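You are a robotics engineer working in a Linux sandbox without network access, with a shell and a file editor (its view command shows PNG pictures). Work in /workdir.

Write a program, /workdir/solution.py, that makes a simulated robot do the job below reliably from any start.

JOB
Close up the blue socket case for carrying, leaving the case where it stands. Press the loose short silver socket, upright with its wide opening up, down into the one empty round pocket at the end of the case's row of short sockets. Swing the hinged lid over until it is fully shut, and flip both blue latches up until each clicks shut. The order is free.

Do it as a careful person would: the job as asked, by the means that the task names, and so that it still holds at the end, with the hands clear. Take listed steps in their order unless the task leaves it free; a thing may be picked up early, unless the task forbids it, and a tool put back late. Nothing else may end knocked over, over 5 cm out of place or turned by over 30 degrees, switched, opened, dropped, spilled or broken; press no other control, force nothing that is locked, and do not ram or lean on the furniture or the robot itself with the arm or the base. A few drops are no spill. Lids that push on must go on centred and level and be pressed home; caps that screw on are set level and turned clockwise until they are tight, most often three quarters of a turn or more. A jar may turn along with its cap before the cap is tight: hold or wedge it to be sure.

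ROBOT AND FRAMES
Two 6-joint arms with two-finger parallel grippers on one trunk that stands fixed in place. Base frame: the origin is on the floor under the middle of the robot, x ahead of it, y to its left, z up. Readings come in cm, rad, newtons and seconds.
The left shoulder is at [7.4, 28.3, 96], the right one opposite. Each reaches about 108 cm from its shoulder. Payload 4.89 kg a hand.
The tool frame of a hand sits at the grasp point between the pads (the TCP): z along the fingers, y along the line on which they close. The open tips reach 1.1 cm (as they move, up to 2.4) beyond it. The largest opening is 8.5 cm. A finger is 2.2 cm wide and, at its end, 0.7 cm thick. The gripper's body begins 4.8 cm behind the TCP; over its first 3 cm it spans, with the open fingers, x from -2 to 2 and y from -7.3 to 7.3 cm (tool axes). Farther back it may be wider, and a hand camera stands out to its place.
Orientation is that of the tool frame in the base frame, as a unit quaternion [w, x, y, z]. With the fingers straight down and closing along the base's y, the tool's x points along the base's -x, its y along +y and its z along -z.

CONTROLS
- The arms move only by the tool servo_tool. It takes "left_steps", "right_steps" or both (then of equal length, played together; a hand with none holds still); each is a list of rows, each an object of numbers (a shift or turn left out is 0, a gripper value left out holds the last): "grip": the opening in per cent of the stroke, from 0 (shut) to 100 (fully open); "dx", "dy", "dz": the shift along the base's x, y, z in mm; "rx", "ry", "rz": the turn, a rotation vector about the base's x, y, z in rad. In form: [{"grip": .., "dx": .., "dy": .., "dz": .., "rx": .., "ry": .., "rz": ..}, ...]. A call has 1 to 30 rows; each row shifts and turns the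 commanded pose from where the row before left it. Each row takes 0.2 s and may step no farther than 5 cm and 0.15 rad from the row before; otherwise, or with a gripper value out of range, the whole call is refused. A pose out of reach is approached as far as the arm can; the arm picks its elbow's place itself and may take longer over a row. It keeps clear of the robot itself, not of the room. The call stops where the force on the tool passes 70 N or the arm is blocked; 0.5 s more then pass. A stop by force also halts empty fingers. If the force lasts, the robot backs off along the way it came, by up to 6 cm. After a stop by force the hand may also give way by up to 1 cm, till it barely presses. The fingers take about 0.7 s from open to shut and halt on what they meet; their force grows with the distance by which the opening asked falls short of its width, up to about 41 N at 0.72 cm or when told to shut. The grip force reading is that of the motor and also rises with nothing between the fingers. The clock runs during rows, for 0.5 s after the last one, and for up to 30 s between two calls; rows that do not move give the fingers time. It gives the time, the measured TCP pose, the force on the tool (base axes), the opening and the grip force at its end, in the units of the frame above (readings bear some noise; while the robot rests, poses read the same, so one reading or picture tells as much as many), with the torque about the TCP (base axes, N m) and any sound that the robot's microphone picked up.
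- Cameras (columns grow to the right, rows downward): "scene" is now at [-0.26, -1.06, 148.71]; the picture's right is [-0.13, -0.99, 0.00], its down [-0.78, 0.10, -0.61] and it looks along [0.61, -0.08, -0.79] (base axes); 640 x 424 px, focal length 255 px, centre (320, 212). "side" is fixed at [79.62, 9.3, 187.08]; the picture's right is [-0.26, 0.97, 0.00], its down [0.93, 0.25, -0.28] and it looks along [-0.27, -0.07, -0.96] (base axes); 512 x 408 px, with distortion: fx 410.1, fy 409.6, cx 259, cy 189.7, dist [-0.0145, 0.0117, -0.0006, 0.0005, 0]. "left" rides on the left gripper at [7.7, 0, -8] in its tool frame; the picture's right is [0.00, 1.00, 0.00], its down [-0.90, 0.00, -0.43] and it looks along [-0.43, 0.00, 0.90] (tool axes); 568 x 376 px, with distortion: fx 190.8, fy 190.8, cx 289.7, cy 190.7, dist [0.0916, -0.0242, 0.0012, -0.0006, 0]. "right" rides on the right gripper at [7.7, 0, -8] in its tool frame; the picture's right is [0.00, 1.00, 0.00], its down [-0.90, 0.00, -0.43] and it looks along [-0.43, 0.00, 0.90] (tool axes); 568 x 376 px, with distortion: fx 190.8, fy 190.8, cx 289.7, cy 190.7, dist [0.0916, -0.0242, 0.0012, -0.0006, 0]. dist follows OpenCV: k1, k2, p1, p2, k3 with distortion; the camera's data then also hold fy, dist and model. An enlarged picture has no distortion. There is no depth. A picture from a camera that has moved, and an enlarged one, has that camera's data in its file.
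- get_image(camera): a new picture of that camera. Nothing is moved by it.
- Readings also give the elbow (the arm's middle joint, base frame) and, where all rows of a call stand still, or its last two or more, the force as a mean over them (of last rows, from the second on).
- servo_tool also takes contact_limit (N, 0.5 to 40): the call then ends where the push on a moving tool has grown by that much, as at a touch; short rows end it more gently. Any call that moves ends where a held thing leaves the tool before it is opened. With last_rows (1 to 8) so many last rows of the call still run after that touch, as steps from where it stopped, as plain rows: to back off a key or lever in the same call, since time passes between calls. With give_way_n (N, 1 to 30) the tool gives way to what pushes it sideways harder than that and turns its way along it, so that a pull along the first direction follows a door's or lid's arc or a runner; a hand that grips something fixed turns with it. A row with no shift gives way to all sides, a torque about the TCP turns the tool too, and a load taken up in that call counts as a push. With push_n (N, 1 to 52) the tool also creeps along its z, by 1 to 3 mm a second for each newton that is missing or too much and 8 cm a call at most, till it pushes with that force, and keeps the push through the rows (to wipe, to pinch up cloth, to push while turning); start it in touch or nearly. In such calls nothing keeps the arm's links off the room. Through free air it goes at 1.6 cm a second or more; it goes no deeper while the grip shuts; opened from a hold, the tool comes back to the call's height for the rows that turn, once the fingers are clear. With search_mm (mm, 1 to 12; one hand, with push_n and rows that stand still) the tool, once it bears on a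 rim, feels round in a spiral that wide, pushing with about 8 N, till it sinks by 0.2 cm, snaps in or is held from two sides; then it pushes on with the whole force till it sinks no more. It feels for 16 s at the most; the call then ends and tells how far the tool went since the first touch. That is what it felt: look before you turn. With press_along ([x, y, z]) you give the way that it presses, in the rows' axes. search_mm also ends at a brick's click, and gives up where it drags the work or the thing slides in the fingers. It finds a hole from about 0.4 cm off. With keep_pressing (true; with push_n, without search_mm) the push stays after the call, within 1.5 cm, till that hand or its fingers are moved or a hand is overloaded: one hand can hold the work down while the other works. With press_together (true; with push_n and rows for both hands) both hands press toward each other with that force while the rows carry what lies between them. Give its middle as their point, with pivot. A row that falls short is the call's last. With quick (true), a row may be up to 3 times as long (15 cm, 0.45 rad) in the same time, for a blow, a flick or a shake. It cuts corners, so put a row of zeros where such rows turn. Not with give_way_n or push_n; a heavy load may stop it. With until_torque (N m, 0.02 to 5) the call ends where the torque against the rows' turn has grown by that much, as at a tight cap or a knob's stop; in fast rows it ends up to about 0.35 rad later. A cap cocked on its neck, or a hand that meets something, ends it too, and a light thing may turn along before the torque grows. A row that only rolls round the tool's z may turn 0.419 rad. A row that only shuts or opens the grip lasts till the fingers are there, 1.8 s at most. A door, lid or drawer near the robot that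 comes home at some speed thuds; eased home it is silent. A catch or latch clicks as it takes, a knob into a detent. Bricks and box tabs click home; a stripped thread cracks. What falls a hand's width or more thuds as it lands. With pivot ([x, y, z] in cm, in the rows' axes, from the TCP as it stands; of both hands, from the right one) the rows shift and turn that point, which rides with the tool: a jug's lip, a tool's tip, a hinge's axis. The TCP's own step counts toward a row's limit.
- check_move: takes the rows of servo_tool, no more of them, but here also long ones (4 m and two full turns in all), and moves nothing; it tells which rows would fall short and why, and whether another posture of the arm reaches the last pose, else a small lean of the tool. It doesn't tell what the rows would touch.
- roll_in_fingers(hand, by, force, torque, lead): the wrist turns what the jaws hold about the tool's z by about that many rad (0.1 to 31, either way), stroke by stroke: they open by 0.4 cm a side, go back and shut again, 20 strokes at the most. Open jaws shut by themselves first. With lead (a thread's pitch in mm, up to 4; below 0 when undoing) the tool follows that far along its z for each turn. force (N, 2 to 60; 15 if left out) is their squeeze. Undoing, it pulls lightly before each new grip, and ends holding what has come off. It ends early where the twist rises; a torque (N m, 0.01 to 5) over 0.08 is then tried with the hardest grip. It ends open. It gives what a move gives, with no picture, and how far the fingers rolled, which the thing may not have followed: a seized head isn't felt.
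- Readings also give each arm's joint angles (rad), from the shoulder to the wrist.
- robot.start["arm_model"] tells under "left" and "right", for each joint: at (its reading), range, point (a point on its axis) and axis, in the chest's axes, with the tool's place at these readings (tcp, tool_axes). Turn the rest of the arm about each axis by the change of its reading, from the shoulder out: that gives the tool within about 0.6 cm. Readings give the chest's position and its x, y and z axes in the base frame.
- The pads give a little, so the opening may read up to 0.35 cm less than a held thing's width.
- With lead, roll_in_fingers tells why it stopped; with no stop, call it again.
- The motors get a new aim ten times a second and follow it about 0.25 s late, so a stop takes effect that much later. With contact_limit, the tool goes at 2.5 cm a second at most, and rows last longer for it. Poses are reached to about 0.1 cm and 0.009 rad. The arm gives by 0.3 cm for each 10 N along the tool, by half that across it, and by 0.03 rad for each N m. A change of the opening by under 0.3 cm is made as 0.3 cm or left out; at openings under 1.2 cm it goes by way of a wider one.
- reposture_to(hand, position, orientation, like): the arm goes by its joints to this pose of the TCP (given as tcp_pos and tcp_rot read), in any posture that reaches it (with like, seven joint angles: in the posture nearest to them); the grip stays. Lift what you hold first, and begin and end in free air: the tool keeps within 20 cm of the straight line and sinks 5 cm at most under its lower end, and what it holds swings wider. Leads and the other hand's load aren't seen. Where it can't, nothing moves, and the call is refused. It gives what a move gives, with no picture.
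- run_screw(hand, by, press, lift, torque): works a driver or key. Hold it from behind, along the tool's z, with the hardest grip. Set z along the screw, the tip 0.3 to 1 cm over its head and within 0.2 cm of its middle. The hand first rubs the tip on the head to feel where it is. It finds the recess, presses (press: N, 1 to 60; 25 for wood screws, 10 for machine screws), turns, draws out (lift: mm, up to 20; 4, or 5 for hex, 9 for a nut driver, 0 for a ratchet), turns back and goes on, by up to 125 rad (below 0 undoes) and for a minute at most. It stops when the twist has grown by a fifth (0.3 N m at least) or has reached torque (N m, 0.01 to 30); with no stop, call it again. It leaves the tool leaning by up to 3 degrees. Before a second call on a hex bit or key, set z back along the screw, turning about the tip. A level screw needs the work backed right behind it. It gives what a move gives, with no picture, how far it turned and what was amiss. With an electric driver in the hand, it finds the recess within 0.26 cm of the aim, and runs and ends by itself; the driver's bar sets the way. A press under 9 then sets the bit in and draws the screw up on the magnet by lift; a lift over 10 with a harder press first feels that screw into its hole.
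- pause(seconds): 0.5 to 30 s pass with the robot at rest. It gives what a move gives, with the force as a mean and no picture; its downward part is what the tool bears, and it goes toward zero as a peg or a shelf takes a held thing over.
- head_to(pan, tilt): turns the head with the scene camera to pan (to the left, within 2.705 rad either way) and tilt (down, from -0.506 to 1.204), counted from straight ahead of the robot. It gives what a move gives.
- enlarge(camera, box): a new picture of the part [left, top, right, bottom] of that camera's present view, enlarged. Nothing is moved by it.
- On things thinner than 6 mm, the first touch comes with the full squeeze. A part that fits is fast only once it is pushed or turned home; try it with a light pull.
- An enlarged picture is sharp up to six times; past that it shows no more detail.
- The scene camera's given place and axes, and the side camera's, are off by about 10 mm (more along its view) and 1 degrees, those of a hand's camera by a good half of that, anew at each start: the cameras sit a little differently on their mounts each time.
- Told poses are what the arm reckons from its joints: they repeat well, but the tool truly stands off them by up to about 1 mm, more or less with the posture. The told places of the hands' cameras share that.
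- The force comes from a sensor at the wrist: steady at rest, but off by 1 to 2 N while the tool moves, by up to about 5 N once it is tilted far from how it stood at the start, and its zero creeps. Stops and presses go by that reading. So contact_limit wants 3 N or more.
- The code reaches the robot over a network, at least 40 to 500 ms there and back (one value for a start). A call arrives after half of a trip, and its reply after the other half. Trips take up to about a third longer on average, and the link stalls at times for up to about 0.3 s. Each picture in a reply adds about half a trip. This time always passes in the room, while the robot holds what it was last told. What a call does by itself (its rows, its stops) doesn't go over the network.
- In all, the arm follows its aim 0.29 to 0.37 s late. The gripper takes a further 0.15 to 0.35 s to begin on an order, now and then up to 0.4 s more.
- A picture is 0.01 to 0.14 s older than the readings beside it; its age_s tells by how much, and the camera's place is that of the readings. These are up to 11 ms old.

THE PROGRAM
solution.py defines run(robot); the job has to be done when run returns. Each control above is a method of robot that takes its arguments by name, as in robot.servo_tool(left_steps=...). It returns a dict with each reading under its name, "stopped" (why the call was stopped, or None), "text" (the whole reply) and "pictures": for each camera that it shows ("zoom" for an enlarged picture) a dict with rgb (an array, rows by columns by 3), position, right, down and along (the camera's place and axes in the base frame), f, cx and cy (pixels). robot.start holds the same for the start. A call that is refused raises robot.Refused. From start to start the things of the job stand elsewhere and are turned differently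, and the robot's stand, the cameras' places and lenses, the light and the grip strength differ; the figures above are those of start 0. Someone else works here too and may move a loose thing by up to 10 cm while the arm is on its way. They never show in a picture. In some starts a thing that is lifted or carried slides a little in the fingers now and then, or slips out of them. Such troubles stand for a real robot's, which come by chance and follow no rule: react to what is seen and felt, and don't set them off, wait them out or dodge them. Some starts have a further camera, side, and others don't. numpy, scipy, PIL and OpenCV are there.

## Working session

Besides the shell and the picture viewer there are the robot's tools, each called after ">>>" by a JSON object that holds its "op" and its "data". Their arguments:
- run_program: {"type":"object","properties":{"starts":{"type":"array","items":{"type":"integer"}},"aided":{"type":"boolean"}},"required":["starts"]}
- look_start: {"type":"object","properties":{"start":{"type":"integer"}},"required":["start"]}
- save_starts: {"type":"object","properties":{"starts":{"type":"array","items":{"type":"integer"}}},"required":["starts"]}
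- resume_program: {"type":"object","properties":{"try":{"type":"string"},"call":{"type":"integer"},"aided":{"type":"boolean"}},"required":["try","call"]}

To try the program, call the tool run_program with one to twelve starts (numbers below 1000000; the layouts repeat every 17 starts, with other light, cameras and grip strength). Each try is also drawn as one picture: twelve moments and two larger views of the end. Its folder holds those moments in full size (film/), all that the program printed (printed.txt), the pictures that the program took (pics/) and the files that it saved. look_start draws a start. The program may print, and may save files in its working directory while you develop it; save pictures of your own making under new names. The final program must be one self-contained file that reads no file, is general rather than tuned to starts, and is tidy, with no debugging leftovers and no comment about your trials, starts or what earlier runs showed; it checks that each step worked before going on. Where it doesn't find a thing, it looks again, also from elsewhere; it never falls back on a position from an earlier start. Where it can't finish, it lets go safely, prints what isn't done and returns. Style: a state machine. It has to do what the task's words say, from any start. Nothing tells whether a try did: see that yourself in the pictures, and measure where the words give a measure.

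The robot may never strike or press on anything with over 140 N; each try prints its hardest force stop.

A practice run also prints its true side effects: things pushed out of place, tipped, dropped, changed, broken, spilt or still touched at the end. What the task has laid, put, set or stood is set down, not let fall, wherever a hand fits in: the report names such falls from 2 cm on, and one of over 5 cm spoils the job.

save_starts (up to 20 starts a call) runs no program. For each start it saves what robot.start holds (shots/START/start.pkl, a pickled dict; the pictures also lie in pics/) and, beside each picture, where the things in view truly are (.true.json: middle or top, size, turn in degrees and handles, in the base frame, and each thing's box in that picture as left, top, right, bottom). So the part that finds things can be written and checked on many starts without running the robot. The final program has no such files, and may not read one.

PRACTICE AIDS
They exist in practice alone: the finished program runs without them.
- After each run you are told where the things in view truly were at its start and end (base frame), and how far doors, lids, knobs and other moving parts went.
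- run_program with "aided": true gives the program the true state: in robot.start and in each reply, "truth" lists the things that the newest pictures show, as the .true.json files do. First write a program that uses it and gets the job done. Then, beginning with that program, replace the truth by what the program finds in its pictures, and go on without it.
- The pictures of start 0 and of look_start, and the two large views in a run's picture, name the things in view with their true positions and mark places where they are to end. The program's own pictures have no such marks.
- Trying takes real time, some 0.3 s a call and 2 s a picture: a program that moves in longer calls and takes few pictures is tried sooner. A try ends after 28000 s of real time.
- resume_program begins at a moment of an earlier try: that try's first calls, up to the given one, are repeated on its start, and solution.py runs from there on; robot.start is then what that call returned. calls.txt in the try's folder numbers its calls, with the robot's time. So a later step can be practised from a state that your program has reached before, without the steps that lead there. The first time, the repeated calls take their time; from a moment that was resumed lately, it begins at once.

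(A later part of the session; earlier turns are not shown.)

```bash
cd /workdir && grep STEP runs/037_start1006/log.txt
```

```text
STEP 0.40 [-0.02  0.49  0.01] [-2.1, 0.3, 0.5] 2.0 [64.2, 13.2, 79.3] False
STEP 0.37 [-0.02  0.49  0.01] [-2.0, 0.2, 0.8] 2.0 [64.2, 13.2, 79.3] False
STEP 0.34 [-0.04  0.43 -0.03] [-1.9, 0.4, 0.3] 1.4 [64.2, 13.2, 79.3] False
STEP 0.31 [-0.04  0.43 -0.06] [-1.8, -0.1, 0.5] 1.3 [64.2, 13.2, 79.3] False
STEP 0.28 [-0.03  0.36 -0.13] [-1.9, 1.3, 1.7] 1.1 [64.2, 13.2, 79.3] False
STEP 0.25 [-0.03  0.39 -0.09] [-1.5, 0.8, 1.8] 1.0 [64.2, 13.2, 79.3] False
STEP 0.22 [-0.03  0.32 -0.18] [-1.5, 1.3, 1.6] 1.0 [64.2, 13.2, 79.3] False
STEP 0.19 [-0.03  0.32 -0.18] [-1.5, 1.4, 1.8] 0.9 [64.2, 13.2, 79.3] False
STEP 0.16 [-0.03  0.32 -0.18] [-1.5, 1.3, 1.5] 0.9 [64.2, 13.2, 79.3] False
STEP 0.13 [-0.06  0.24 -0.27] [-2.2, 0.9, 1.8] 0.1 [64.2, 13.2, 79.3] False
STEP 0.10 [-0.06  0.25 -0.26] [-2.1, 0.9, 2.0] 0.1 [64.2, 13.2, 79.3] False
STEP 0.07 [-0.04  0.12 -0.36] [-1.5, 0.1, 0.8] -0.0 [64.2, 13.2, 79.3] False
STEP 0.04 [-0.05  0.16 -0.32] [-1.6, -0.2, 0.7] -0.0 [64.2, 13.2, 79.3] False
STEP 0.01 [-0.05  0.08 -0.4 ] [-1.5, 0.0, 0.8] -0.0 [64.2, 13.2, 79.3] False
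STEP -0.02 [-0.05  0.1  -0.38] [-1.7, 0.1, 0.7] -0.0 [64.2, 13.2, 79.3] False
STEP -0.05 [-0.04  0.02 -0.45] [-1.8, 0.1, 0.9] -0.0 [64.2, 13.2, 79.3] False
STEP -0.08 [-0.05  0.04 -0.42] [-1.5, 0.1, 0.6] -0.0 [64.2, 13.2, 79.3] False
STEP -0.11 [-0.07 -0.05 -0.52] [-1.5, 0.2, 0.7] -0.0 [64.2, 13.2, 79.3] False
STEP -0.14 [-0.07 -0.03 -0.49] [-1.7, 0.3, 0.7] -0.0 [64.2, 13.2, 79.3] False
```

```bash
cd /workdir && ls && wc -l src/*.py dev.py && cat src/a_head.py src/b_view.py
```

```text
cal.pkl
cal2.pkl
cal_run.py
collect.py
dev.py
kin.py
lb.py
lc.py
lg.py
lib.py
log.txt
mont.py
mv.py
off.py
pics
pk.py
rect.py
runs
shots
sm.py
solution.py
src
src_v1
start0
summ.py
t1.py
t10.py
t11.py
t12.py
t13.py
t14.py
t15.py
t16.py
t17.py
t18.py
t19.py
t2.py
t20.py
t21.py
t22.py
t3.py
t4.py
t5.py
t6.py
t7.py
t8.py
t9.py
tmp
x1.py
x2.py
x3.py
x4.py
x5.py
x6.py
  140 src/a_head.py
   96 src/b_view.py
  115 src/c_case.py
  106 src/d_socket.py
  107 src/e_arm.py
  470 src/f_job.py
   55 dev.py
 1089 total
"""Close up the socket case: seat the loose socket, ease the lid shut, flip both latches.

Lengths are in cm and angles in rad. The case frame has its origin on the bench under the
tray's middle, x toward the hinge, y to the left and z up.
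"""
from collections import Counter
from enum import Enum, auto
from itertools import product

import cv2
import numpy as np
from scipy.optimize import least_squares
from scipy.spatial.transform import Rotation

X, Y, Z = np.eye(3)

# The hand.
FINGERS_DOWN = np.diag([-1.0, 1.0, -1.0])
STROKE = 8.5
FINGER_HALF_WIDTH = 1.1
FINGER_THICKNESS = 0.7
UPRIGHT_REACH = 86  # level, from the shoulder, with the fingers straight down

# The case. Recesses are (x from, x to, y from, y to); in the lid, x runs out from the hinge.
CASE_HALF_SIZE = (8.5, 13.3)
TRAY_FLOOR = 2.33
HINGE = np.array([8.65, 0.0, 2.8])
LID_INSIDE, LID_LINING, LID_OUTSIDE = 0.2, 0.35, 2.8
SHUT_HEIGHT = HINGE[2] + LID_OUTSIDE
POCKET = np.array([6.19, -10.66, 0.6])
POCKET_RADIUS = 1.43
LATCH_PIVOTS = {"right": np.array([-8.95, -9.0, 1.2]), "left": np.array([-8.95, 9.0, 1.2])}
TRAY_RECESSES = [(-7.05, -2.91, -11.85, -6.14), (-4.77, -2.92, -4.93, 11.85), (-7.25, -5.40, 6.44, 11.85)]
TRAY_SLOTS = [(-2.1, 4.3, y - 0.995, y + 0.995) for y in np.linspace(-11.06, 11.06, 10)]
LID_RECESSES = [(1.14, 5.28, -12.03, -8.68), (1.13, 5.25, -4.52, -2.94), (1.13, 5.25, 0.63, 2.59),
                (1.13, 2.49, 3.49, 11.86), (3.21, 5.25, 8.74, 11.87), (5.87, 7.74, -12.23, 12.07),
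                (8.43, 10.1, -12.01, 2.98), (11.19, 13.06, -12.0, -4.72)]

# The socket. Its frame lies in its middle, with z out of the wide opening, the mouth.
SOCKET_RADIUS = 1.35
SOCKET_HALF_HEIGHT = 1.3
MOUTH = SOCKET_HALF_HEIGHT * Z
MOUTH_RADIUS, BASE_RADIUS = 1.305, 1.18
HEX_APOTHEM, DRIVE_APOTHEM = 0.96, 0.48
GROOVE = 0.15 * Z
SOCKET_BANDS = [(-0.05, 1.3, SOCKET_RADIUS), (-1.3, -0.15, 1.2)]  # z from, z to, radius
SEATED = POCKET + MOUTH


# ---------------------------------------------------------------- geometry

def turn(axis, angle=1.0):
    return Rotation.from_rotvec(np.asarray(axis, float) * angle).as_matrix()


def turn_between(first, second):
    return Rotation.from_matrix(second @ first.T).as_rotvec()


def unit(vector):
    return vector / np.linalg.norm(vector, axis=-1, keepdims=True)


def gap(first, second):
    """The level distance between two points."""
    return np.linalg.norm((first - second)[:2])


def at_height(point, height):
    return np.array([*point[:2], height])


class Pose:
    """A frame: its origin's place and, as columns, its axes."""

    def __init__(self, place=(0, 0, 0), axes=np.eye(3)):
        self.place, self.axes = np.asarray(place, float), axes

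    def __matmul__(self, inner):
        return Pose(self.point(inner.place), self.axes @ inner.axes)

    @property
    def yaw(self):
        return np.arctan2(self.axes[1, 0], self.axes[0, 0])

    @property
    def z(self):
        return self.axes[:, 2]

    def point(self, local):
        return self.place + np.asarray(local, float) @ self.axes.T

    def local(self, point):
        return (point - self.place) @ self.axes

    def edges(self, model):
        return np.array([self.point(model[0]), model[1] @ self.axes.T])

    def inverse(self):
        return Pose(-self.place @ self.axes, self.axes.T)

    def shifted(self, offset):
        return Pose(self.place + offset, self.axes)

    def nudged(self, change):
        """Shifted along and turned about its own axes."""
        return self @ Pose(change[:3], turn(change[3:]))


def level_grid(half_size, step):
    """The points of a level rectangle round the origin, rows along x."""
    xs, ys = (np.arange(-round(half / step), round(half / step) + 1) * step for half in half_size)
    return xs[:, None, None] * X + ys[None, :, None] * Y


def corners(half_x, half_y, height=0.0):
    return np.array([[x, y, height] for x in (-half_x, half_x) for y in (-half_y, half_y)])


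def circle_edges(middle, radius, count):
    """Points and outward normals round a level circle."""
    angles = np.arange(count) * 2 * np.pi / count
    normals = np.stack([np.cos(angles), np.sin(angles), 0 * angles], axis=1)
    return np.array([middle + radius * normals, normals])


def polygon_edges(middle, apothem, sides):
    """Points and outward normals along the flats of a level regular polygon."""
    pairs = [(middle + apothem * (normal + share * np.cross(Z, normal)), normal)
             for normal in circle_edges(0, 1, sides)[1] for share in np.linspace(-0.8, 0.8, 7) * np.tan(np.pi / sides)]
    return np.array(pairs).transpose(1, 0, 2)


def box_edges(box, height, corner=0.5):
    """Points and outward normals along the sides of a level rectangle."""
    x0, x1, y0, y1 = box
    xs, ys = (np.linspace(a + corner, b - corner, max(2, int(2 * (b - a)))) for a, b in ((x0, x1), (y0, y1)))
    pairs = [((x, y, height), normal) for x, normal in ((x0, -X), (x1, X)) for y in ys]
    pairs += [((x, y, height), normal) for y, normal in ((y0, -Y), (y1, Y)) for x in xs]
    return np.array(pairs).transpose(1, 0, 2)


# ---------------------------------------------------------------- pictures

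class View:
    """An undistorted picture with its camera; mount corrects the camera's told pose."""

    def __init__(self, picture, mount=np.zeros(6)):
        rgb = np.asarray(picture["rgb"], np.float32)
        self.grey = rgb.mean(axis=2)
        self.blue = rgb[..., 2] - 0.8 * rgb[..., 0]
        self.size = np.array(rgb.shape[1::-1])
        self.focal = picture["f"]
        self.centre = np.array([picture["cx"], picture["cy"]]) - 0.5
        self.told = Pose(picture["position"], np.array([picture["right"], picture["down"], picture["along"]]).T)
        self.camera = self.told.nudged(mount)

    def project(self, points):
        local = self.camera.local(points)
        return self.centre + self.focal * local[..., :2] / np.maximum(local[..., 2:], 1e-3)

    def sees(self, points, margin=2):
        pixels = self.project(points)
        return np.all((pixels >= margin) & (pixels < self.size - margin), axis=-1)

    def cast(self, points, height):
        """Where the lines of sight through points meet the level plane at a height."""
        rays = points - self.camera.place
        return self.camera.place + rays * (height - self.camera.place[2]) / rays[..., 2:]

    def pixel_size(self, points):
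        return np.linalg.norm(points - self.camera.place, axis=-1) / self.focal

    def sample(self, image, points):
        """The image's values at a two-dimensional array of points."""
        pixels = np.clip(self.project(points), -1e4, 1e4).astype(np.float32)
        return cv2.remap(image, pixels, None, cv2.INTER_LINEAR, borderMode=cv2.BORDER_REPLICATE)

    def smooth(self, image, point, blur):
        """The image blurred by a length that is given at a point of the scene."""
        return cv2.GaussianBlur(image, (0, 0), max(0.6, blur / self.pixel_size(point)))


def changed_spots(before, after, middle, half_size):
    """The socket-sized spots of a level rectangle that look different in two views from one place, plainest first."""
    def detail(view):
        flat = np.log(view.sample(view.smooth(view.grey, middle, step), grid) + 30)
        return flat - cv2.GaussianBlur(flat, (0, 0), 2 / step)

    step = 0.15
    grid = middle + level_grid(half_size, step)
    change = np.abs(detail(after) - detail(before)) * (before.sees(grid) & after.sees(grid))
    change = cv2.GaussianBlur(change, (0, 0), 0.8 / step)
    peaks = (change >= cv2.dilate(change, np.ones((41, 41)))) & (change > 0.1)
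    return list(grid[peaks][np.argsort(-change[peaks])])


def trace_edges(view, image, edges, reach, signed):
    """Along each normal, the point where the image rises (or just changes) most, and how clear that edge is."""
    points, normals = edges
    offsets = np.linspace(-reach, reach, 41)
    slopes = np.gradient(view.sample(image, points[:, None] + offsets[:, None] * normals[:, None]), axis=1)
    slopes = slopes if signed else np.abs(slopes)
    peak = np.clip(np.argmax(slopes * (1 - 0.5 * (offsets / reach) ** 2), axis=1), 1, 39)
    before, at, after = (slopes[np.arange(len(points)), peak + k] for k in (-1, 0, 1))
    fraction = np.clip(0.5 * (before - after) / np.minimum(before - 2 * at + after, -1e-6), -1, 1)
    found = points + (offsets[peak] + fraction * reach / 20)[:, None] * normals
    strength = at * view.sees(points - reach * normals) * view.sees(points + reach * normals)
    usual = np.percentile(strength[strength > 0], 80) if np.any(strength > 0) else 1.0
    return found, np.sqrt(np.clip(strength / usual, 0, 1))


def fit_edges(view, image, model, pose, leeway, reaches, signed=True):
    """Fit a flat model of edges to the image, within a leeway along and about the pose's own axes.

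    Gives the fitted pose and the share of the edges in view that agree with it.
    """
    def misses(step):
        points = model[0] + (step * leeway)[:3] + np.cross((step * leeway)[3:], model[0])
        return np.sum((view.project(pose.point(points)) - pixels) * across, axis=1)

    def residuals(step):
        errors = misses(step) / (reach / 5)
        return np.concatenate([weights * np.sign(errors) * np.sqrt(np.log1p(errors ** 2)), taken + step])

    leeway, taken = np.array(leeway, float), np.zeros(6)
    for reach in reaches:
        edges = pose.edges(model)
        found, weights = trace_edges(view, view.smooth(image, pose.place, reach / 7), edges, reach, signed)
        pixels = view.project(found)
        along = unit(view.project(found + 0.01 * np.cross(edges[1], pose.z)) - pixels + 1e-12)
        across = along[:, ::-1] * [1, -1] * view.pixel_size(found)[:, None]
        step = least_squares(residuals, np.zeros(6), method="lm", max_nfev=200).x
        pose, taken = pose.nudged(step * leeway), taken + step
    agreeing = (np.abs(misses(np.zeros(6))) < 0.4 * reaches[-1]) & (weights > 0.35)
    return pose, agreeing.sum() / max(view.sees(edges[0]).sum(), 0.2 * len(agreeing))
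```

```bash
cd /workdir && cat src/c_case.py src/d_socket.py
```

```text
# ---------------------------------------------------------------- seeing the case

TRAY_EDGES = np.concatenate([box_edges(box, TRAY_FLOOR) for box in TRAY_RECESSES + TRAY_SLOTS]
                            + [circle_edges(at_height(POCKET, TRAY_FLOOR), POCKET_RADIUS, 40)], axis=1)
LID_EDGES = np.concatenate([box_edges(box, -LID_LINING) for box in LID_RECESSES], axis=1)
SHUT_OUTLINE = box_edges(np.outer(CASE_HALF_SIZE, (-1, 1)).ravel(), SHUT_HEIGHT - 0.4, corner=1.5)
SHUT_EDGES = SHUT_OUTLINE[:, SHUT_OUTLINE[1, :, 0] > -0.5] * [[[1]], [[-1]]]  # all but the front, facing inward
TRAY_CORNERS = corners(*CASE_HALF_SIZE, TRAY_FLOOR)


def case_pattern(step, shut):
    """The case's blueness from above, with a margin of bench round it."""
    x, y, _ = level_grid(np.add(CASE_HALF_SIZE, 1.6), step / 3).transpose(2, 0, 1)
    pattern = ((np.abs(x) < CASE_HALF_SIZE[0]) & (np.abs(y) < CASE_HALF_SIZE[1])).astype(np.float32)
    if not shut:
        pattern[(x > CASE_HALF_SIZE[0]) & (np.abs(y) < CASE_HALF_SIZE[1])] = 0.8
        for x0, x1, y0, y1 in TRAY_RECESSES + TRAY_SLOTS:
            pattern[(x > x0) & (x < x1) & (y > y0) & (y < y1)] = 0.25
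        pattern[(np.abs(x - POCKET[0]) < 1.1) & (np.abs(y) < 12.0)] = 0.45
    return cv2.GaussianBlur(pattern, (0, 0), 2.0)[::3, ::3]


def match_case(view, guess, reach, rises, yaws, step, shut=False):
    """The case's pose and score where its pattern fits best: within reach of a guess, risen and turned from it."""
    pattern = case_pattern(step, shut)
    image = view.smooth(view.blue, guess.place, 0.5 * step)
    top = Z * (SHUT_HEIGHT if shut else TRAY_FLOOR)
    grid = level_grid(np.add(CASE_HALF_SIZE, reach + 2), step) + top
    rows, columns = np.array(pattern.shape) // 2
    best = (guess, -1.0)
    for rise, yaw in product(rises, yaws):
        trial = guess @ Pose(rise * Z, turn(Z, yaw))
        points = trial.point(grid)
        scores = cv2.matchTemplate(view.sample(image, points), pattern, cv2.TM_CCOEFF_NORMED)
        middles = points[rows:rows + scores.shape[0], columns:columns + scores.shape[1]]
        scores[~view.sees(middles, 20)] = -1
        at = np.unravel_index(np.argmax(scores), scores.shape)
        if scores[at] > best[1]:
            best = (Pose(middles[at] - top, trial.axes), float(scores[at]))
    return best


def fit_tray(view, case, leeway):
    return fit_edges(view, view.blue, TRAY_EDGES, case, leeway, (0.8, 0.6, 0.4, 0.3, 0.2, 0.2))


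def fit_pocket(view, case):
    """The case's pose from a close view of the pocket and the recesses round it."""
    pivot = Pose(at_height(POCKET, TRAY_FLOOR))
    model = pivot.inverse().edges(TRAY_EDGES)
    fitted, support = fit_edges(view, view.blue, model, case @ pivot, (0.3, 0.3, 0.1, 0, 0, 0.005), (0.35, 0.2, 0.12))
    return fitted @ pivot.inverse(), support


def fit_shut_case(view, case):
    return fit_edges(view, view.blue, SHUT_EDGES, case, (1, 1, 0, 0, 0, 0.05), (0.8, 0.6, 0.6))


def fit_mount(sightings):
    """The hand camera's mount and the case's pose, from (view, pose of the case as that view has it) pairs.

    Also gives how far the sightings then still disagree.
    """
    def level(values):
        return Pose(values[:3], turn(Z, values[3]))

    def errors(values):
        return np.ravel([(view.told.nudged(values[4:]) @ view.camera.inverse() @ seen).point(TRAY_CORNERS)
                         - level(values).point(TRAY_CORNERS) for view, seen in sightings])

    def residuals(values):
        return np.concatenate([errors(values) / 0.1, values[4:] / [0.6, 0.6, 1.5, 0.01, 0.01, 0.01]])

    first = sightings[0][1]
    values = least_squares(residuals, [*first.place, first.yaw, *np.zeros(6)]).x
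    return values[4:], level(values), np.sqrt(np.mean(errors(values) ** 2))


def gauge_pocket(view, case):
    """Where silver ends along the row, from the case's wall over the pocket's far side; None if all is blue there."""
    def colours(grid):
        points = case.point(at_height(POCKET, TRAY_FLOOR) + grid)
        return np.array([view.sample(image, points).mean(axis=0) for image in (view.grey, view.blue)])

    strip, floor = level_grid((0.3, 1.8), 0.05) + [1.15, -0.5, 0], level_grid((0.2, 0.2), 0.05) + [-1.55, 1.45, 0]
    grey, blue = colours(strip) / colours(floor).mean(axis=1, keepdims=True)
    silver = strip[0, grey - blue > 0.22, 1]
    return silver[-1] if len(silver) > 8 else None


def gauge_lid(view, case):
    """The open lid's angle, and the share of its recesses' edges that agree."""
    def lid(angle):
        return case @ Pose(HINGE, turn(Y, angle - np.pi))

    def contrast(angle):
        points, normals = lid(angle).edges(LID_EDGES)
        sides = view.sample(view.blue, points[:, None] + np.array([-0.25, 0.25])[:, None] * normals[:, None])
        return np.mean(np.tanh((sides[:, 1] - sides[:, 0]) / 20) * view.sees(points))

    rough = max(np.radians(np.arange(80, 183)), key=contrast)
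    fitted, support = fit_edges(view, view.blue, LID_EDGES, lid(rough), (0.05, 0.1, 0.05, 0, 0.05, 0), (0.4, 0.3))
    return rough + turn_between(lid(rough).axes, fitted.axes) @ case.axes[:, 1], support


def gauge_latch(view, case, pivot):
    """How much of a latch is seen standing out from the shut case's front: 0 for none, 1 for an open one."""
    def blueness(middle, half_size):
        return np.median(view.sample(view.blue, case.point(middle + level_grid(half_size, 0.1))))

    beside = np.mean([blueness(pivot + [-1.8, side, 1.0], (0.4, 0.5)) for side in (-3.0, 3.0)])
    lid = blueness(np.array([0, 0, SHUT_HEIGHT]), (2, 6))
    return (blueness(pivot + [-1.5, 0, 1.0], (0.25, 0.6)) - beside) / max(lid - beside, 1.0)


# ---------------------------------------------------------------- seeing the socket

RIM_EDGES = circle_edges(MOUTH, MOUTH_RADIUS, 42)
HEX_EDGES = polygon_edges(MOUTH, HEX_APOTHEM, 6)
BASE_EDGES = circle_edges(-MOUTH, BASE_RADIUS, 36)
DRIVE_EDGES = polygon_edges(-MOUTH, DRIVE_APOTHEM, 4)
GROOVE_EDGES = circle_edges(GROOVE, SOCKET_RADIUS, 72)
MOUTH_SUPPORT = 0.7


def postures(tilts, yaws=(0,), rolls=(0,)):
    return [turn(Z, yaw) @ turn(Y, tilt) @ turn(Z, roll)
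            for tilt, yaw, roll in product(np.radians(tilts), np.radians(yaws), np.radians(rolls))]


UPRIGHT = postures([0], rolls=range(0, 60, 10))
INVERTED = postures([180], rolls=range(0, 90, 15))
TOPPLED = INVERTED + postures([83], range(0, 360, 10))
FALLEN = INVERTED + postures([80, 86], range(0, 360, 6))
LEANING = postures([20, 35, 145, 160], range(0, 360, 20), (0, 20, 40)) + postures([50, 65, 100, 125], range(0, 360, 10))


def socket_lines(eye):
    """The socket's edges and its dark groove as they show from a point of its own frame, as points and tangents."""
    def shown(ring, whole=False):
        points, normals = ring[:, whole | (np.sum(unit(eye - ring[0]) * ring[1], axis=1) > 0.15)]
        return np.array([points, np.cross(Z, normals)])

    facing, sideways = unit(eye)[2], np.cross(Z, unit(eye))
    edges = [shown(RIM_EDGES, facing > 0.1), shown(BASE_EDGES, facing < -0.1)]
    if abs(facing) > 0.6:
        edges.append(shown(HEX_EDGES if facing > 0 else DRIVE_EDGES, True))
    edges += [[[side * radius * unit(sideways) + z * Z], [Z]] for low, high, radius in SOCKET_BANDS for side in (-1, 1)
              for z in np.linspace(low + 0.1, high - 0.1, int(7 * np.linalg.norm(sideways)))]
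    return np.concatenate(edges, axis=1), shown(GROOVE_EDGES)


def line_stencil(view, socket, lines, step):
    """Lines of the socket as they fall on the level plane through its middle: each cell has its normal, squared."""
    def cast(local):
        return view.cast(socket.point(local), socket.place[2]) - socket.place

    points = cast(lines[0])
    normals = unit(cast(lines[0] + 0.01 * lines[1]) - points) @ [1j, -1, 0]
    cells = np.round(points[:, :2] / step).astype(int)
    half = np.abs(cells).max(initial=0)
    stencil = np.zeros((2 * half + 1,) * 2, np.complex64)
    np.add.at(stencil, tuple(cells.T + half), normals ** 2)
    return stencil


def line_features(flat):
    """For each pixel the squared normal of the sharp edge and of the thin dark line through it, each at most 1."""
    def slope(values):
        along_x, along_y = np.gradient(values)
        return along_x + 1j * along_y

    rise = slope(cv2.GaussianBlur(flat, (0, 0), 0.8) - cv2.GaussianBlur(flat, (0, 0), 3.0))
    bend = slope(rise)
    return np.array([rise ** 2 / (abs(rise) ** 2 + 3 ** 2), bend / np.sqrt(abs(bend) ** 2 + abs(rise) ** 2 + 10 ** 2)])


def match_socket(view, middle, reach, step, choices):
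    """The socket's pose and score where, in one of the chosen postures, it fits best level with a point."""
    margin = round(2.5 / step)
    grid = middle + level_grid((reach + margin * step,) * 2, step)
    features = line_features(view.sample(view.smooth(view.grey, middle, 0.3 * step), grid)) * view.sees(grid)
    inner = np.s_[margin:-margin, margin:-margin]
    best = (None, -1.0)
    for axes in choices:
        socket = Pose(middle, axes)
        kinds = socket_lines(socket.local(view.camera.place))
        stencils = [line_stencil(view, socket, lines, step) for lines in kinds]
        scores = sum(cv2.filter2D(part(feature), -1, part(stencil))[inner]
                     for feature, stencil in zip(features, stencils) for part in (np.real, np.imag))
        scores /= sum(len(lines[0]) for lines in kinds)
        at = np.unravel_index(np.argmax(scores), scores.shape)
        if scores[at] > best[1]:
            best = (Pose(grid[inner][at], axes), float(scores[at]))
    return best


def scan_sockets(view, middle, choices):
    """The spots in view round a point that are like the socket, likeliest first."""
    tiles = middle + level_grid((20, 20), 5).reshape(-1, 3)
    found = [match_socket(view, tile, 2.6, 0.1, choices) for tile in tiles[view.sees(tiles, -20)]]
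    spots = [socket.place for socket, score in sorted(found, key=lambda pair: -pair[1]) if score > 0.22]
    return [spot for k, spot in enumerate(spots) if all(gap(spot, other) > 1.5 for other in spots[:k])]


def fit_mouth(view, socket, depth, tilt):
    """The socket's pose from the edges of its mouth, and the share of them that agree."""
    mouth = Pose(MOUTH)
    model = mouth.inverse().edges(np.concatenate([RIM_EDGES, HEX_EDGES], axis=1))
    leeway = (0.5, 0.5, depth, tilt, tilt, 1.0)
    fitted, support = fit_edges(view, view.grey, model, socket @ mouth, leeway, (0.18, 0.14, 0.1, 0.08), signed=False)
    return fitted @ mouth.inverse(), support


def find_standing(view, middle, reach):
    """The pose of the socket if it stands upright within reach of a point, else None."""
    guess, score = match_socket(view, middle, reach, 0.06, UPRIGHT)
    socket, support = fit_mouth(view, guess, depth=0.1, tilt=0)
    return socket if score > 0.25 and support > MOUTH_SUPPORT else None
```

```bash
cd /workdir && cat src/e_arm.py
```

```text
# ---------------------------------------------------------------- the arms

def tool_axes(yaw=0.0, pitch=0.0, roll=0.0):
    """Fingers down, then pitched to point ahead, rolled to point left and turned about the vertical."""
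    return turn(Z, yaw) @ turn(X, roll) @ turn(Y, -pitch) @ FINGERS_DOWN


def tip_reach(opening):
    """How far the fingertips, which swing on links, stand beyond the TCP."""
    return np.sqrt(5.715 ** 2 - max(opening / 2 - 0.5, 0) ** 2) - 3.335


def corner_drop(axes, opening):
    """How far the lowest corner of leaning fingertips lies under their middle."""
    return np.abs(axes[2, :2]) @ [FINGER_HALF_WIDTH, opening / 2 + FINGER_THICKNESS]


def hand_outline(opening):
    """Points on the fingertips, the knuckles, the body and the camera, in the tool frame."""
    return np.vstack([corners(FINGER_HALF_WIDTH, opening / 2 + FINGER_THICKNESS, tip_reach(opening)),
                      corners(FINGER_HALF_WIDTH, opening / 2 + 2.5, -1.5), corners(2, 7.3, -4.8),
                      corners(2, 3, -6.5) + 7.7 * X])


def tips_at(point, axes, opening):
    """The tool's pose that has the middle of the fingertips' ends at a point."""
    return Pose(point - tip_reach(opening) * axes[:, 2], axes)


class Arm:
    """One arm with its hand camera. A move gives False where it was stopped."""

    def __init__(self, robot, side):
        self.robot, self.side, self.reading = robot, side, robot.start
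        self.shoulder = np.add(robot.start["chest position"], robot.start["arm_model"][side]["point"][0])
        self.lens = View(robot.start["pictures"][side])
        self.lens_pose = self.pose.inverse() @ self.lens.told
        self.mount = np.zeros(6)
        self.clicks = 0

    @property
    def pose(self):
        rotation = Rotation.from_quat(np.roll(self.reading[self.side + "_tcp_rot"], -1))
        return Pose(self.reading[self.side + "_tcp_pos"], rotation.as_matrix())

    @property
    def opening(self):
        return self.reading[self.side + "_opening"]

    @property
    def tip_height(self):
        """The height of the fingertips' lowest corner."""
        return self.pose.point(tip_reach(self.opening) * Z)[2] - corner_drop(self.pose.axes, self.opening)

    def play(self, rows, **options):
        for first in range(0, len(rows), 30):
            self.reading = self.robot.servo_tool(**{self.side + "_steps": rows[first:first + 30]}, **options)
            self.clicks += sum(line.count("click") for line in self.reading["text"].splitlines() if "heard" in line)
            if self.reading["stopped"]:
                return False
        return True

    def move(self, *poses, opening=None, pace=4.0, **options):
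        """Go through poses in straight lines, at most pace cm a row."""
        grip = {} if opening is None else {"grip": 100 * opening / STROKE}
        rows = []
        for last, pose in zip((self.pose, *poses), poses):
            shift, swing = pose.place - last.place, turn_between(last.axes, pose.axes)
            count = int(np.ceil(max(np.linalg.norm(shift) / pace, np.linalg.norm(swing) / 0.12)))
            step = np.concatenate([10 * shift, swing]) / max(count, 1)
            rows += [dict(zip(("dx", "dy", "dz", "rx", "ry", "rz"), step.tolist()), **grip)] * count
        return self.play(rows or [grip], **options)

    def travel(self, pose, ceiling, **options):
        """Go to a pose, crossing over no lower than the ceiling."""
        start, end = (each.shifted(Z * max(ceiling - each.place[2], 0)) for each in (self.pose, pose))
        return self.move(start, end, pose, **options)

    def grip(self, opening):
        return self.play([{"grip": 100 * opening / STROKE}])

    def reaches(self, point):
        return gap(point, self.shoulder) < UPRIGHT_REACH + 17

    def reaching_pitch(self, point):
        return np.arcsin(np.clip((gap(point, self.shoulder) - UPRIGHT_REACH) / 22, 0, 0.6))

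    def reaching_axes(self, *points):
        """Fingers down, leaning away from the shoulder as much as it takes to reach all the points."""
        farthest = max(points, key=self.reaching_pitch)
        away, pitch = farthest - self.shoulder, self.reaching_pitch(farthest)
        return tool_axes(np.arctan2(away[1], away[0]) if pitch else 0.0, pitch)

    def viewpoint(self, target, distance, axes):
        """The pose from which the camera has the target in clear view ahead of the fingers."""
        return Pose(target - axes @ (distance * unit(np.array([-0.14, 0, 1])) + self.lens_pose.place), axes)

    def look(self, points):
        """An enlarged view round the points."""
        self.lens.camera = (self.pose @ self.lens_pose).nudged(self.mount)
        pixels = np.clip(self.lens.project(points), 0, self.lens.size)
        half = self.lens.size / 2 * max(*np.ptp(pixels, axis=0) / self.lens.size, 1 / 6)
        middle = np.clip((pixels.min(axis=0) + pixels.max(axis=0)) / 2, half, self.lens.size - half)
        box = np.concatenate([middle - half, middle + half]).round().astype(int).tolist()
        return View(self.robot.enlarge(camera=self.side, box=box)["pictures"]["zoom"], self.mount)
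```

```bash
cd /workdir && sed -n 1,330p src/f_job.py
```

```text
# ---------------------------------------------------------------- the job

CASE_ASPECTS = [(0.2, 0.3, 0), (0.3, 0.75, 0), (1.4, 0.15, -0.6), (0, 0.2, 0.6)]  # yaw, pitch, roll
CASE_TURNS = np.radians(np.arange(-30, 31, 2))
SEARCH_PARTS = [(15, -27), (15, -48), (26, -34), (2, -27)]  # in the case frame
SEARCH_HALF_SIZE = (16, 24)
FREE_SPOT = np.array([7, -33, SOCKET_HALF_HEIGHT])
BESIDE_POCKET = np.array([POCKET[0], -CASE_HALF_SIZE[1] - 4, 0])
TRAY_TOP = SEATED[2] + SOCKET_HALF_HEIGHT + 0.15  # just clear of all that stands in the tray
LID_SLOPE = 0.8
PICK_OPENING, PRESS_OPENING = 5.2, 1.3
GRASP_DEPTH = 1.1
CARRY_HEIGHT, CARRY_PACE = 1.5, 1.5
RIGHTING_PITCHES = np.radians([32, -48])  # less toward the camera's side, which would meet the bench


class State(Enum):
    FIND_CASE = auto()
    FIND_SOCKET = auto()
    CHECK_POCKET = auto()
    FREE_SOCKET = auto()
    FETCH_SOCKET = auto()
    RIGHT_SOCKET = auto()
    PICK_SOCKET = auto()
    PLACE_SOCKET = auto()
    PRESS_SOCKET = auto()
    SHUT_LID = auto()
    INSPECT = auto()
    CLOSE_LATCHES = auto()
    DONE = auto()
    GIVE_UP = auto()


VISIT_LIMITS = {State.FIND_CASE: 5, State.FIND_SOCKET: 30, State.CHECK_POCKET: 12, State.FREE_SOCKET: 6,
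                State.FETCH_SOCKET: 10, State.RIGHT_SOCKET: 10, State.PICK_SOCKET: 15, State.PLACE_SOCKET: 10,
                State.PRESS_SOCKET: 5, State.SHUT_LID: 4, State.INSPECT: 8, State.CLOSE_LATCHES: 3}


class Job:
    """Each state is the method of its name; it checks its own work and gives the next state."""

    def __init__(self, robot):
        self.robot = robot
        self.left, self.right = Arm(robot, "left"), Arm(robot, "right")
        self.case = None
        self.socket = None
        self.held = None
        self.first_views = {}
        self.seated = self.shut = False
        self.open_latches = list(LATCH_PIVOTS)

    def run(self):
        state, visits = State.FIND_CASE, Counter()
        while state not in (State.DONE, State.GIVE_UP):
            visits[state] += 1
            try:
                state = getattr(self, state.name.lower())() if visits[state] <= VISIT_LIMITS[state] else State.GIVE_UP
            except self.robot.Refused as refusal:
                print("A move was refused:", refusal)
                state = State.GIVE_UP
        self.withdraw()
        self.report()

    # ------------------------------------------------------------ shared moves

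    @property
    def bench(self):
        return self.case.place[2]

    @property
    def ceiling(self):
        """A height at which the hand clears the open lid."""
        return self.bench + 17 if self.case else 110

    def park(self, arm):
        arm.travel(Pose(arm.shoulder + [34, 0, 22], FINGERS_DOWN), self.ceiling)

    def view_case(self, aspect, distance, margin, aim=(1, 0, TRAY_FLOOR)):
        axes = self.case.axes @ tool_axes(*aspect)
        self.right.travel(self.right.viewpoint(self.case.point(aim), distance, axes), self.ceiling)
        return self.right.look(self.case.point(corners(*np.add(CASE_HALF_SIZE, margin), TRAY_FLOOR)))

    def withdraw(self):
        if self.held:
            self.set_down(self.right.pose.axes)
        self.park(self.left)
        self.park(self.right)

    def report(self):
        undone = ([] if self.seated else ["seating the socket"]) + ([] if self.shut else ["shutting the lid"])
        undone += [f"closing the {side} latch" for side in self.open_latches]
        print("Not done: " + ", ".join(undone) + "." if undone else "The socket is seated and the case is latched.")

    # ------------------------------------------------------------ the case

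    def find_case(self):
        """Spot the case with the head, then measure it and the hand camera's mount from several sides."""
        self.park(self.left)
        self.park(self.right)
        self.first_views.clear()
        for pan in (0.0, 0.6, -0.6):
            self.robot.head_to(pan=pan, tilt=0.8)
            view = View(self.robot.get_image(camera="scene")["pictures"]["scene"])
            ahead = Pose(turn(Z, pan) @ [75, 0, 80])
            rough, score = match_case(view, ahead, 40, np.arange(-14, 15, 4), np.radians(np.arange(-40, 41, 8)), 0.6)
            if score > 0.55 and self.measure_case(rough):
                return State.SHUT_LID if self.seated else State.CHECK_POCKET if self.socket else State.FIND_SOCKET
        return State.FIND_CASE

    def measure_case(self, rough):
        self.case, sightings = rough, []
        for aspect in CASE_ASPECTS:
            view = self.view_case(aspect, 27, margin=1 if sightings else 4)
            guess, _ = match_case(view, self.case, 6, np.arange(-6, 7), np.radians(np.arange(-8, 9, 2)), 0.25)
            seen, support = fit_tray(view, guess, (1, 1, 1, 0.03, 0.03, 0.03))
            if support < 0.75:
                return False
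            sightings.append((view, seen))
            self.right.mount, self.case, spread = fit_mount(sightings)
        return spread < 0.1

    def find_tray_again(self, view):
        guess, _ = match_case(view, self.case, 11, [0], CASE_TURNS, 0.25)
        case, support = fit_tray(view, guess, (1, 1, 0, 0, 0, 0.05))
        if support > 0.7:
            self.case = case
        return support > 0.7

    def case_clearance(self, points):
        """How far the nearest of the points stands beside or above the tray and the lid that slopes up behind it."""
        x, y, z = self.case.local(points).T
        beside = [np.abs(y) - CASE_HALF_SIZE[1], -x - CASE_HALF_SIZE[0], x - HINGE[0] - 2 * CASE_HALF_SIZE[0]]
        return np.min(np.max([*beside, z - HINGE[2] - np.maximum(x - HINGE[0], 0) * LID_SLOPE], axis=0))

    def case_gap(self, point):
        """The level distance of a point from the open case; below 0 over it."""
        return self.case_clearance(at_height(point, self.bench))

    # ------------------------------------------------------------ finding the socket

    def find_socket(self):
        """Search the bench part by part, then again from nearer, and look closely at each clue."""
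        arm = self.right
        for distance, part in product((34, 28), SEARCH_PARTS):
            middle = self.case.point([*part, SOCKET_HALF_HEIGHT])
            axes = tool_axes(self.case.yaw, max(arm.reaching_pitch(middle + 6 * X), 0.1))
            arm.travel(arm.viewpoint(middle, distance, axes), self.ceiling, opening=STROKE)
            view = arm.look(middle + corners(*SEARCH_HALF_SIZE))
            first_view = self.first_views.setdefault((distance, part), view)
            if any(self.examine(*clue) for clue in self.clues(view, first_view, middle)):
                return self.socket_task()
        return State.GIVE_UP

    def clues(self, view, first_view, middle):
        """Spots that have changed or are like the socket, each with the score that a fallen one needs there."""
        def on_bench(spots):
            return [spot for spot in spots if self.right.reaches(spot) and self.case_gap(spot) > 0]

        yield from product(on_bench(changed_spots(first_view, view, middle, SEARCH_HALF_SIZE))[:4], [0.37])
        yield from product(on_bench(scan_sockets(view, middle, UPRIGHT))[:2], [np.inf])
        if self.socket:
            yield from product(on_bench(scan_sockets(view, middle, TOPPLED))[:2], [0.46])

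    def examine(self, spot, least_score):
        """Look down on a spot, and take the socket's pose if it is there in any posture."""
        arm = self.right
        arm.travel(arm.viewpoint(spot, 26, arm.reaching_axes(spot + 3 * X)), self.ceiling)
        view = arm.look(spot + corners(4, 4))
        socket = find_standing(view, spot, 1.8)
        if not socket:
            socket, score = match_socket(view, spot, 1.8, 0.06, FALLEN + LEANING if self.case_gap(spot) < 3 else FALLEN)
            if score < least_score:
                return False
        self.socket = socket
        return True

    def socket_task(self):
        """The state that deals with the socket as it stands or lies on the bench."""
        ahead, _, up = self.socket.z
        if up > 0.99:
            return State.PICK_SOCKET if self.room(self.mouth_grasp()) > 2.5 else State.FETCH_SOCKET
        ready = gap(self.socket.place, self.case.point(FREE_SPOT)) < 4 and abs(ahead) < 0.4
        return State.RIGHT_SOCKET if ready else State.FETCH_SOCKET

    def check_pocket(self):
        """See whether the pocket is empty, or whether the socket stands in it, is cocked in it or perches beside it."""
        view = self.view_case((0, 0.2), 27, margin=3, aim=POCKET)
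        if not self.find_tray_again(view):
            return State.FIND_CASE
        silver_end = gauge_pocket(view, self.case)
        if silver_end is None:
            return State.FIND_SOCKET
        self.socket = Pose(self.case.point(SEATED))
        if self.see_socket(1) < 0.6:
            return State.PRESS_SOCKET
        self.socket = Pose(self.case.point(SEATED + [0, silver_end - SOCKET_RADIUS, SOCKET_HALF_HEIGHT]))
        return State.FREE_SOCKET

    def see_socket(self, reach):
        """Look for the standing socket where it is thought to be, and update that. Gives how far off it was."""
        view = self.right.look(self.socket.place + corners(reach + 1, reach + 1))
        socket = find_standing(view, self.socket.place, reach)
        if not socket:
            return np.inf
        offset, self.socket = gap(socket.place, self.socket.place), socket
        return offset

    # ------------------------------------------------------------ holding the socket

    def room(self, grasp):
        return self.case_clearance(grasp.point(hand_outline(PICK_OPENING)))

    def mouth_grasp(self):
        """The grasp on the standing socket's upper part that reaches the pocket too."""
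        axes = self.right.reaching_axes(self.socket.place, self.case.point(POCKET))
        depth = GRASP_DEPTH - 0.7 * corner_drop(axes, 0)
        return tips_at(self.socket.place + MOUTH - depth * Z, axes, 2 * SOCKET_RADIUS)

    def body_grasp(self, axes, aside=0.0):
        """The grasp through the socket's middle, as deep as what it rests on allows."""
        floor = self.bench + (TRAY_TOP if self.case_gap(self.socket.place) < 0.5 else 0.5)
        middle = self.socket.place + aside * axes[:, 0]
        beyond = (floor + corner_drop(axes, PICK_OPENING) - middle[2]) / axes[2, 2]
        return tips_at(middle + beyond * axes[:, 2], axes, 2 * SOCKET_RADIUS)

    def holds_socket(self):
        return 1.5 * SOCKET_RADIUS < self.right.opening < 3 * SOCKET_RADIUS

    def holding_pose(self, middle, axes):
        """The tool's pose that has the held socket's middle at a point."""
        return Pose(middle - axes @ self.held.place, axes)

    def upright_pose(self, foot):
        """The tool's pose that has the held socket upright with its foot at a point."""
        pose = self.right.pose
        return self.holding_pose(foot + MOUTH, turn(np.cross((pose @ self.held).z, Z)) @ pose.axes)

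    def let_go(self, opening=PICK_OPENING):
        self.right.grip(opening)
        self.socket, self.held = self.right.pose @ self.held, None
        return State.CHECK_POCKET if gap(self.socket.place, self.case.point(POCKET)) < 6 else State.FIND_SOCKET

    def set_down(self, axes):
        """Carry the socket to the free spot, turn the hand to the axes there and let go at the touch of the bench."""
        arm, start = self.right, self.case.local((self.right.pose @ self.held).place)
        over_spot, way = FREE_SPOT + CARRY_HEIGHT * Z, [start + CARRY_HEIGHT * Z]
        if self.case_gap(self.case.point(start)) < 0.5:
            way = [at_height(point, TRAY_TOP + 2) for point in (start, BESIDE_POCKET)]
        poses = [self.holding_pose(self.case.point(point), arm.pose.axes) for point in way + [over_spot]]
        arm.move(*poses, self.holding_pose(self.case.point(over_spot), axes), pace=CARRY_PACE)
        if self.holds_socket():
            arm.move(self.holding_pose(self.case.point(FREE_SPOT - 1.5 * Z), axes), pace=0.3, contact_limit=4)
        return self.let_go()

    def relocate(self, grasp, last_axes):
        """Take the socket with a grasp and set it down on the free spot."""
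        arm = self.right
        arm.travel(grasp.shifted(-4 * grasp.z), self.ceiling, opening=PICK_OPENING)
        arm.move(grasp, contact_limit=5)
        self.held = grasp.inverse() @ self.socket
        if np.linalg.norm(arm.pose.place - grasp.place) < 0.8:
            arm.grip(0)
        return self.set_down(last_axes) if self.holds_socket() else self.let_go()

    def free_socket(self):
        """Take a socket that is not home off the pocket, pinching it across the row."""
        axes = self.case.axes @ tool_axes(np.pi / 2)
        return self.relocate(self.body_grasp(axes), axes)

    def fetch_socket(self):
        """Take a toppled or hemmed-in socket squarely and with room to spare, and lay it sideways on the free spot."""
        def merit(choice):
            roll, aside = choice
            grasp = self.body_grasp(axes @ turn(Z, roll), aside)
            skew = np.interp(abs(grasp.axes[:, 1] @ self.socket.z), [0, 0.7, 1], [0, 0.6, 0.2])
            return min(self.room(grasp), 0.5) - skew - 0.2 * abs(aside) - 0.02 * abs(roll)

        axes = self.right.reaching_axes(self.socket.place)
        roll, aside = max(product(np.radians(np.arange(-90, 91, 10)), (0, -0.5, 0.5)), key=merit)
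        grasp, (x, y, z) = self.body_grasp(axes @ turn(Z, roll), aside), self.socket.z
        swing = -np.arctan2(y, x) % np.pi - np.pi / 2 if abs(z) < 0.8 else 0.0
        return self.relocate(grasp, turn(Z, swing) @ grasp.axes)

    def right_socket(self):
        """Take the toppled socket with the hand leaning toward its mouth, then lean the other way to stand it up."""
        mouth = self.socket.z if self.socket.z[2] > -0.9 else self.case.axes[:, 1]
        yaw = np.arctan2(mouth[1], mouth[0]) % np.pi - np.pi
        first, last = (tool_axes(yaw, pitch) for pitch in RIGHTING_PITCHES[::1 if mouth[1] > 0 else -1])
        return self.relocate(self.body_grasp(first), last)

    # ------------------------------------------------------------ seating the socket

    def pick_socket(self):
        """Take the standing socket, looking at it once more before each step."""
        arm, grasp = self.right, self.mouth_grasp()
        arm.travel(grasp.shifted(-6 * grasp.z), self.ceiling, opening=PICK_OPENING)
        offset = self.see_socket(3)
        if offset > 1.5:
            return State.FIND_SOCKET if offset == np.inf else self.socket_task()
        grasp = self.mouth_grasp()
        arm.move(grasp.shifted(-2.5 * grasp.z))
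        if not arm.move(grasp, contact_limit=6) or self.see_socket(2) > 0.5:
            return State.PICK_SOCKET
        arm.move(self.mouth_grasp())
        arm.grip(0)
        if not self.holds_socket() or self.see_socket(2) > 1:
            arm.grip(PICK_OPENING)
            return State.FIND_SOCKET
        self.held = arm.pose.inverse() @ self.socket
        return State.PLACE_SOCKET

    def see_held_socket(self, view):
        """Measure the socket's seat in the fingers anew, since it may have slid."""
        expected = self.right.pose @ self.held
        guesses = expected, match_socket(view, expected.place, 1.5, 0.06, [expected.axes])[0]
        socket, support = max((fit_mouth(view, guess, 0.5, 0.2) for guess in guesses), key=lambda fit: fit[1])
        if support > MOUTH_SUPPORT:
            self.held = self.right.pose.inverse() @ socket
        return support > MOUTH_SUPPORT

    def place_socket(self):
        """Carry the socket to the pocket, line the two up in one picture and let it in."""
        arm, pick_axes = self.right, self.right.pose.axes
        start = at_height(self.case.local((arm.pose @ self.held).place), CARRY_HEIGHT)
        over = at_height(POCKET, HINGE[2] + 0.8)
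        way = [start, at_height(BESIDE_POCKET, start[2]), at_height(BESIDE_POCKET, over[2]), over]
        arm.move(*(self.upright_pose(self.case.point(foot)) for foot in way), pace=CARRY_PACE)
        if not self.holds_socket():
```

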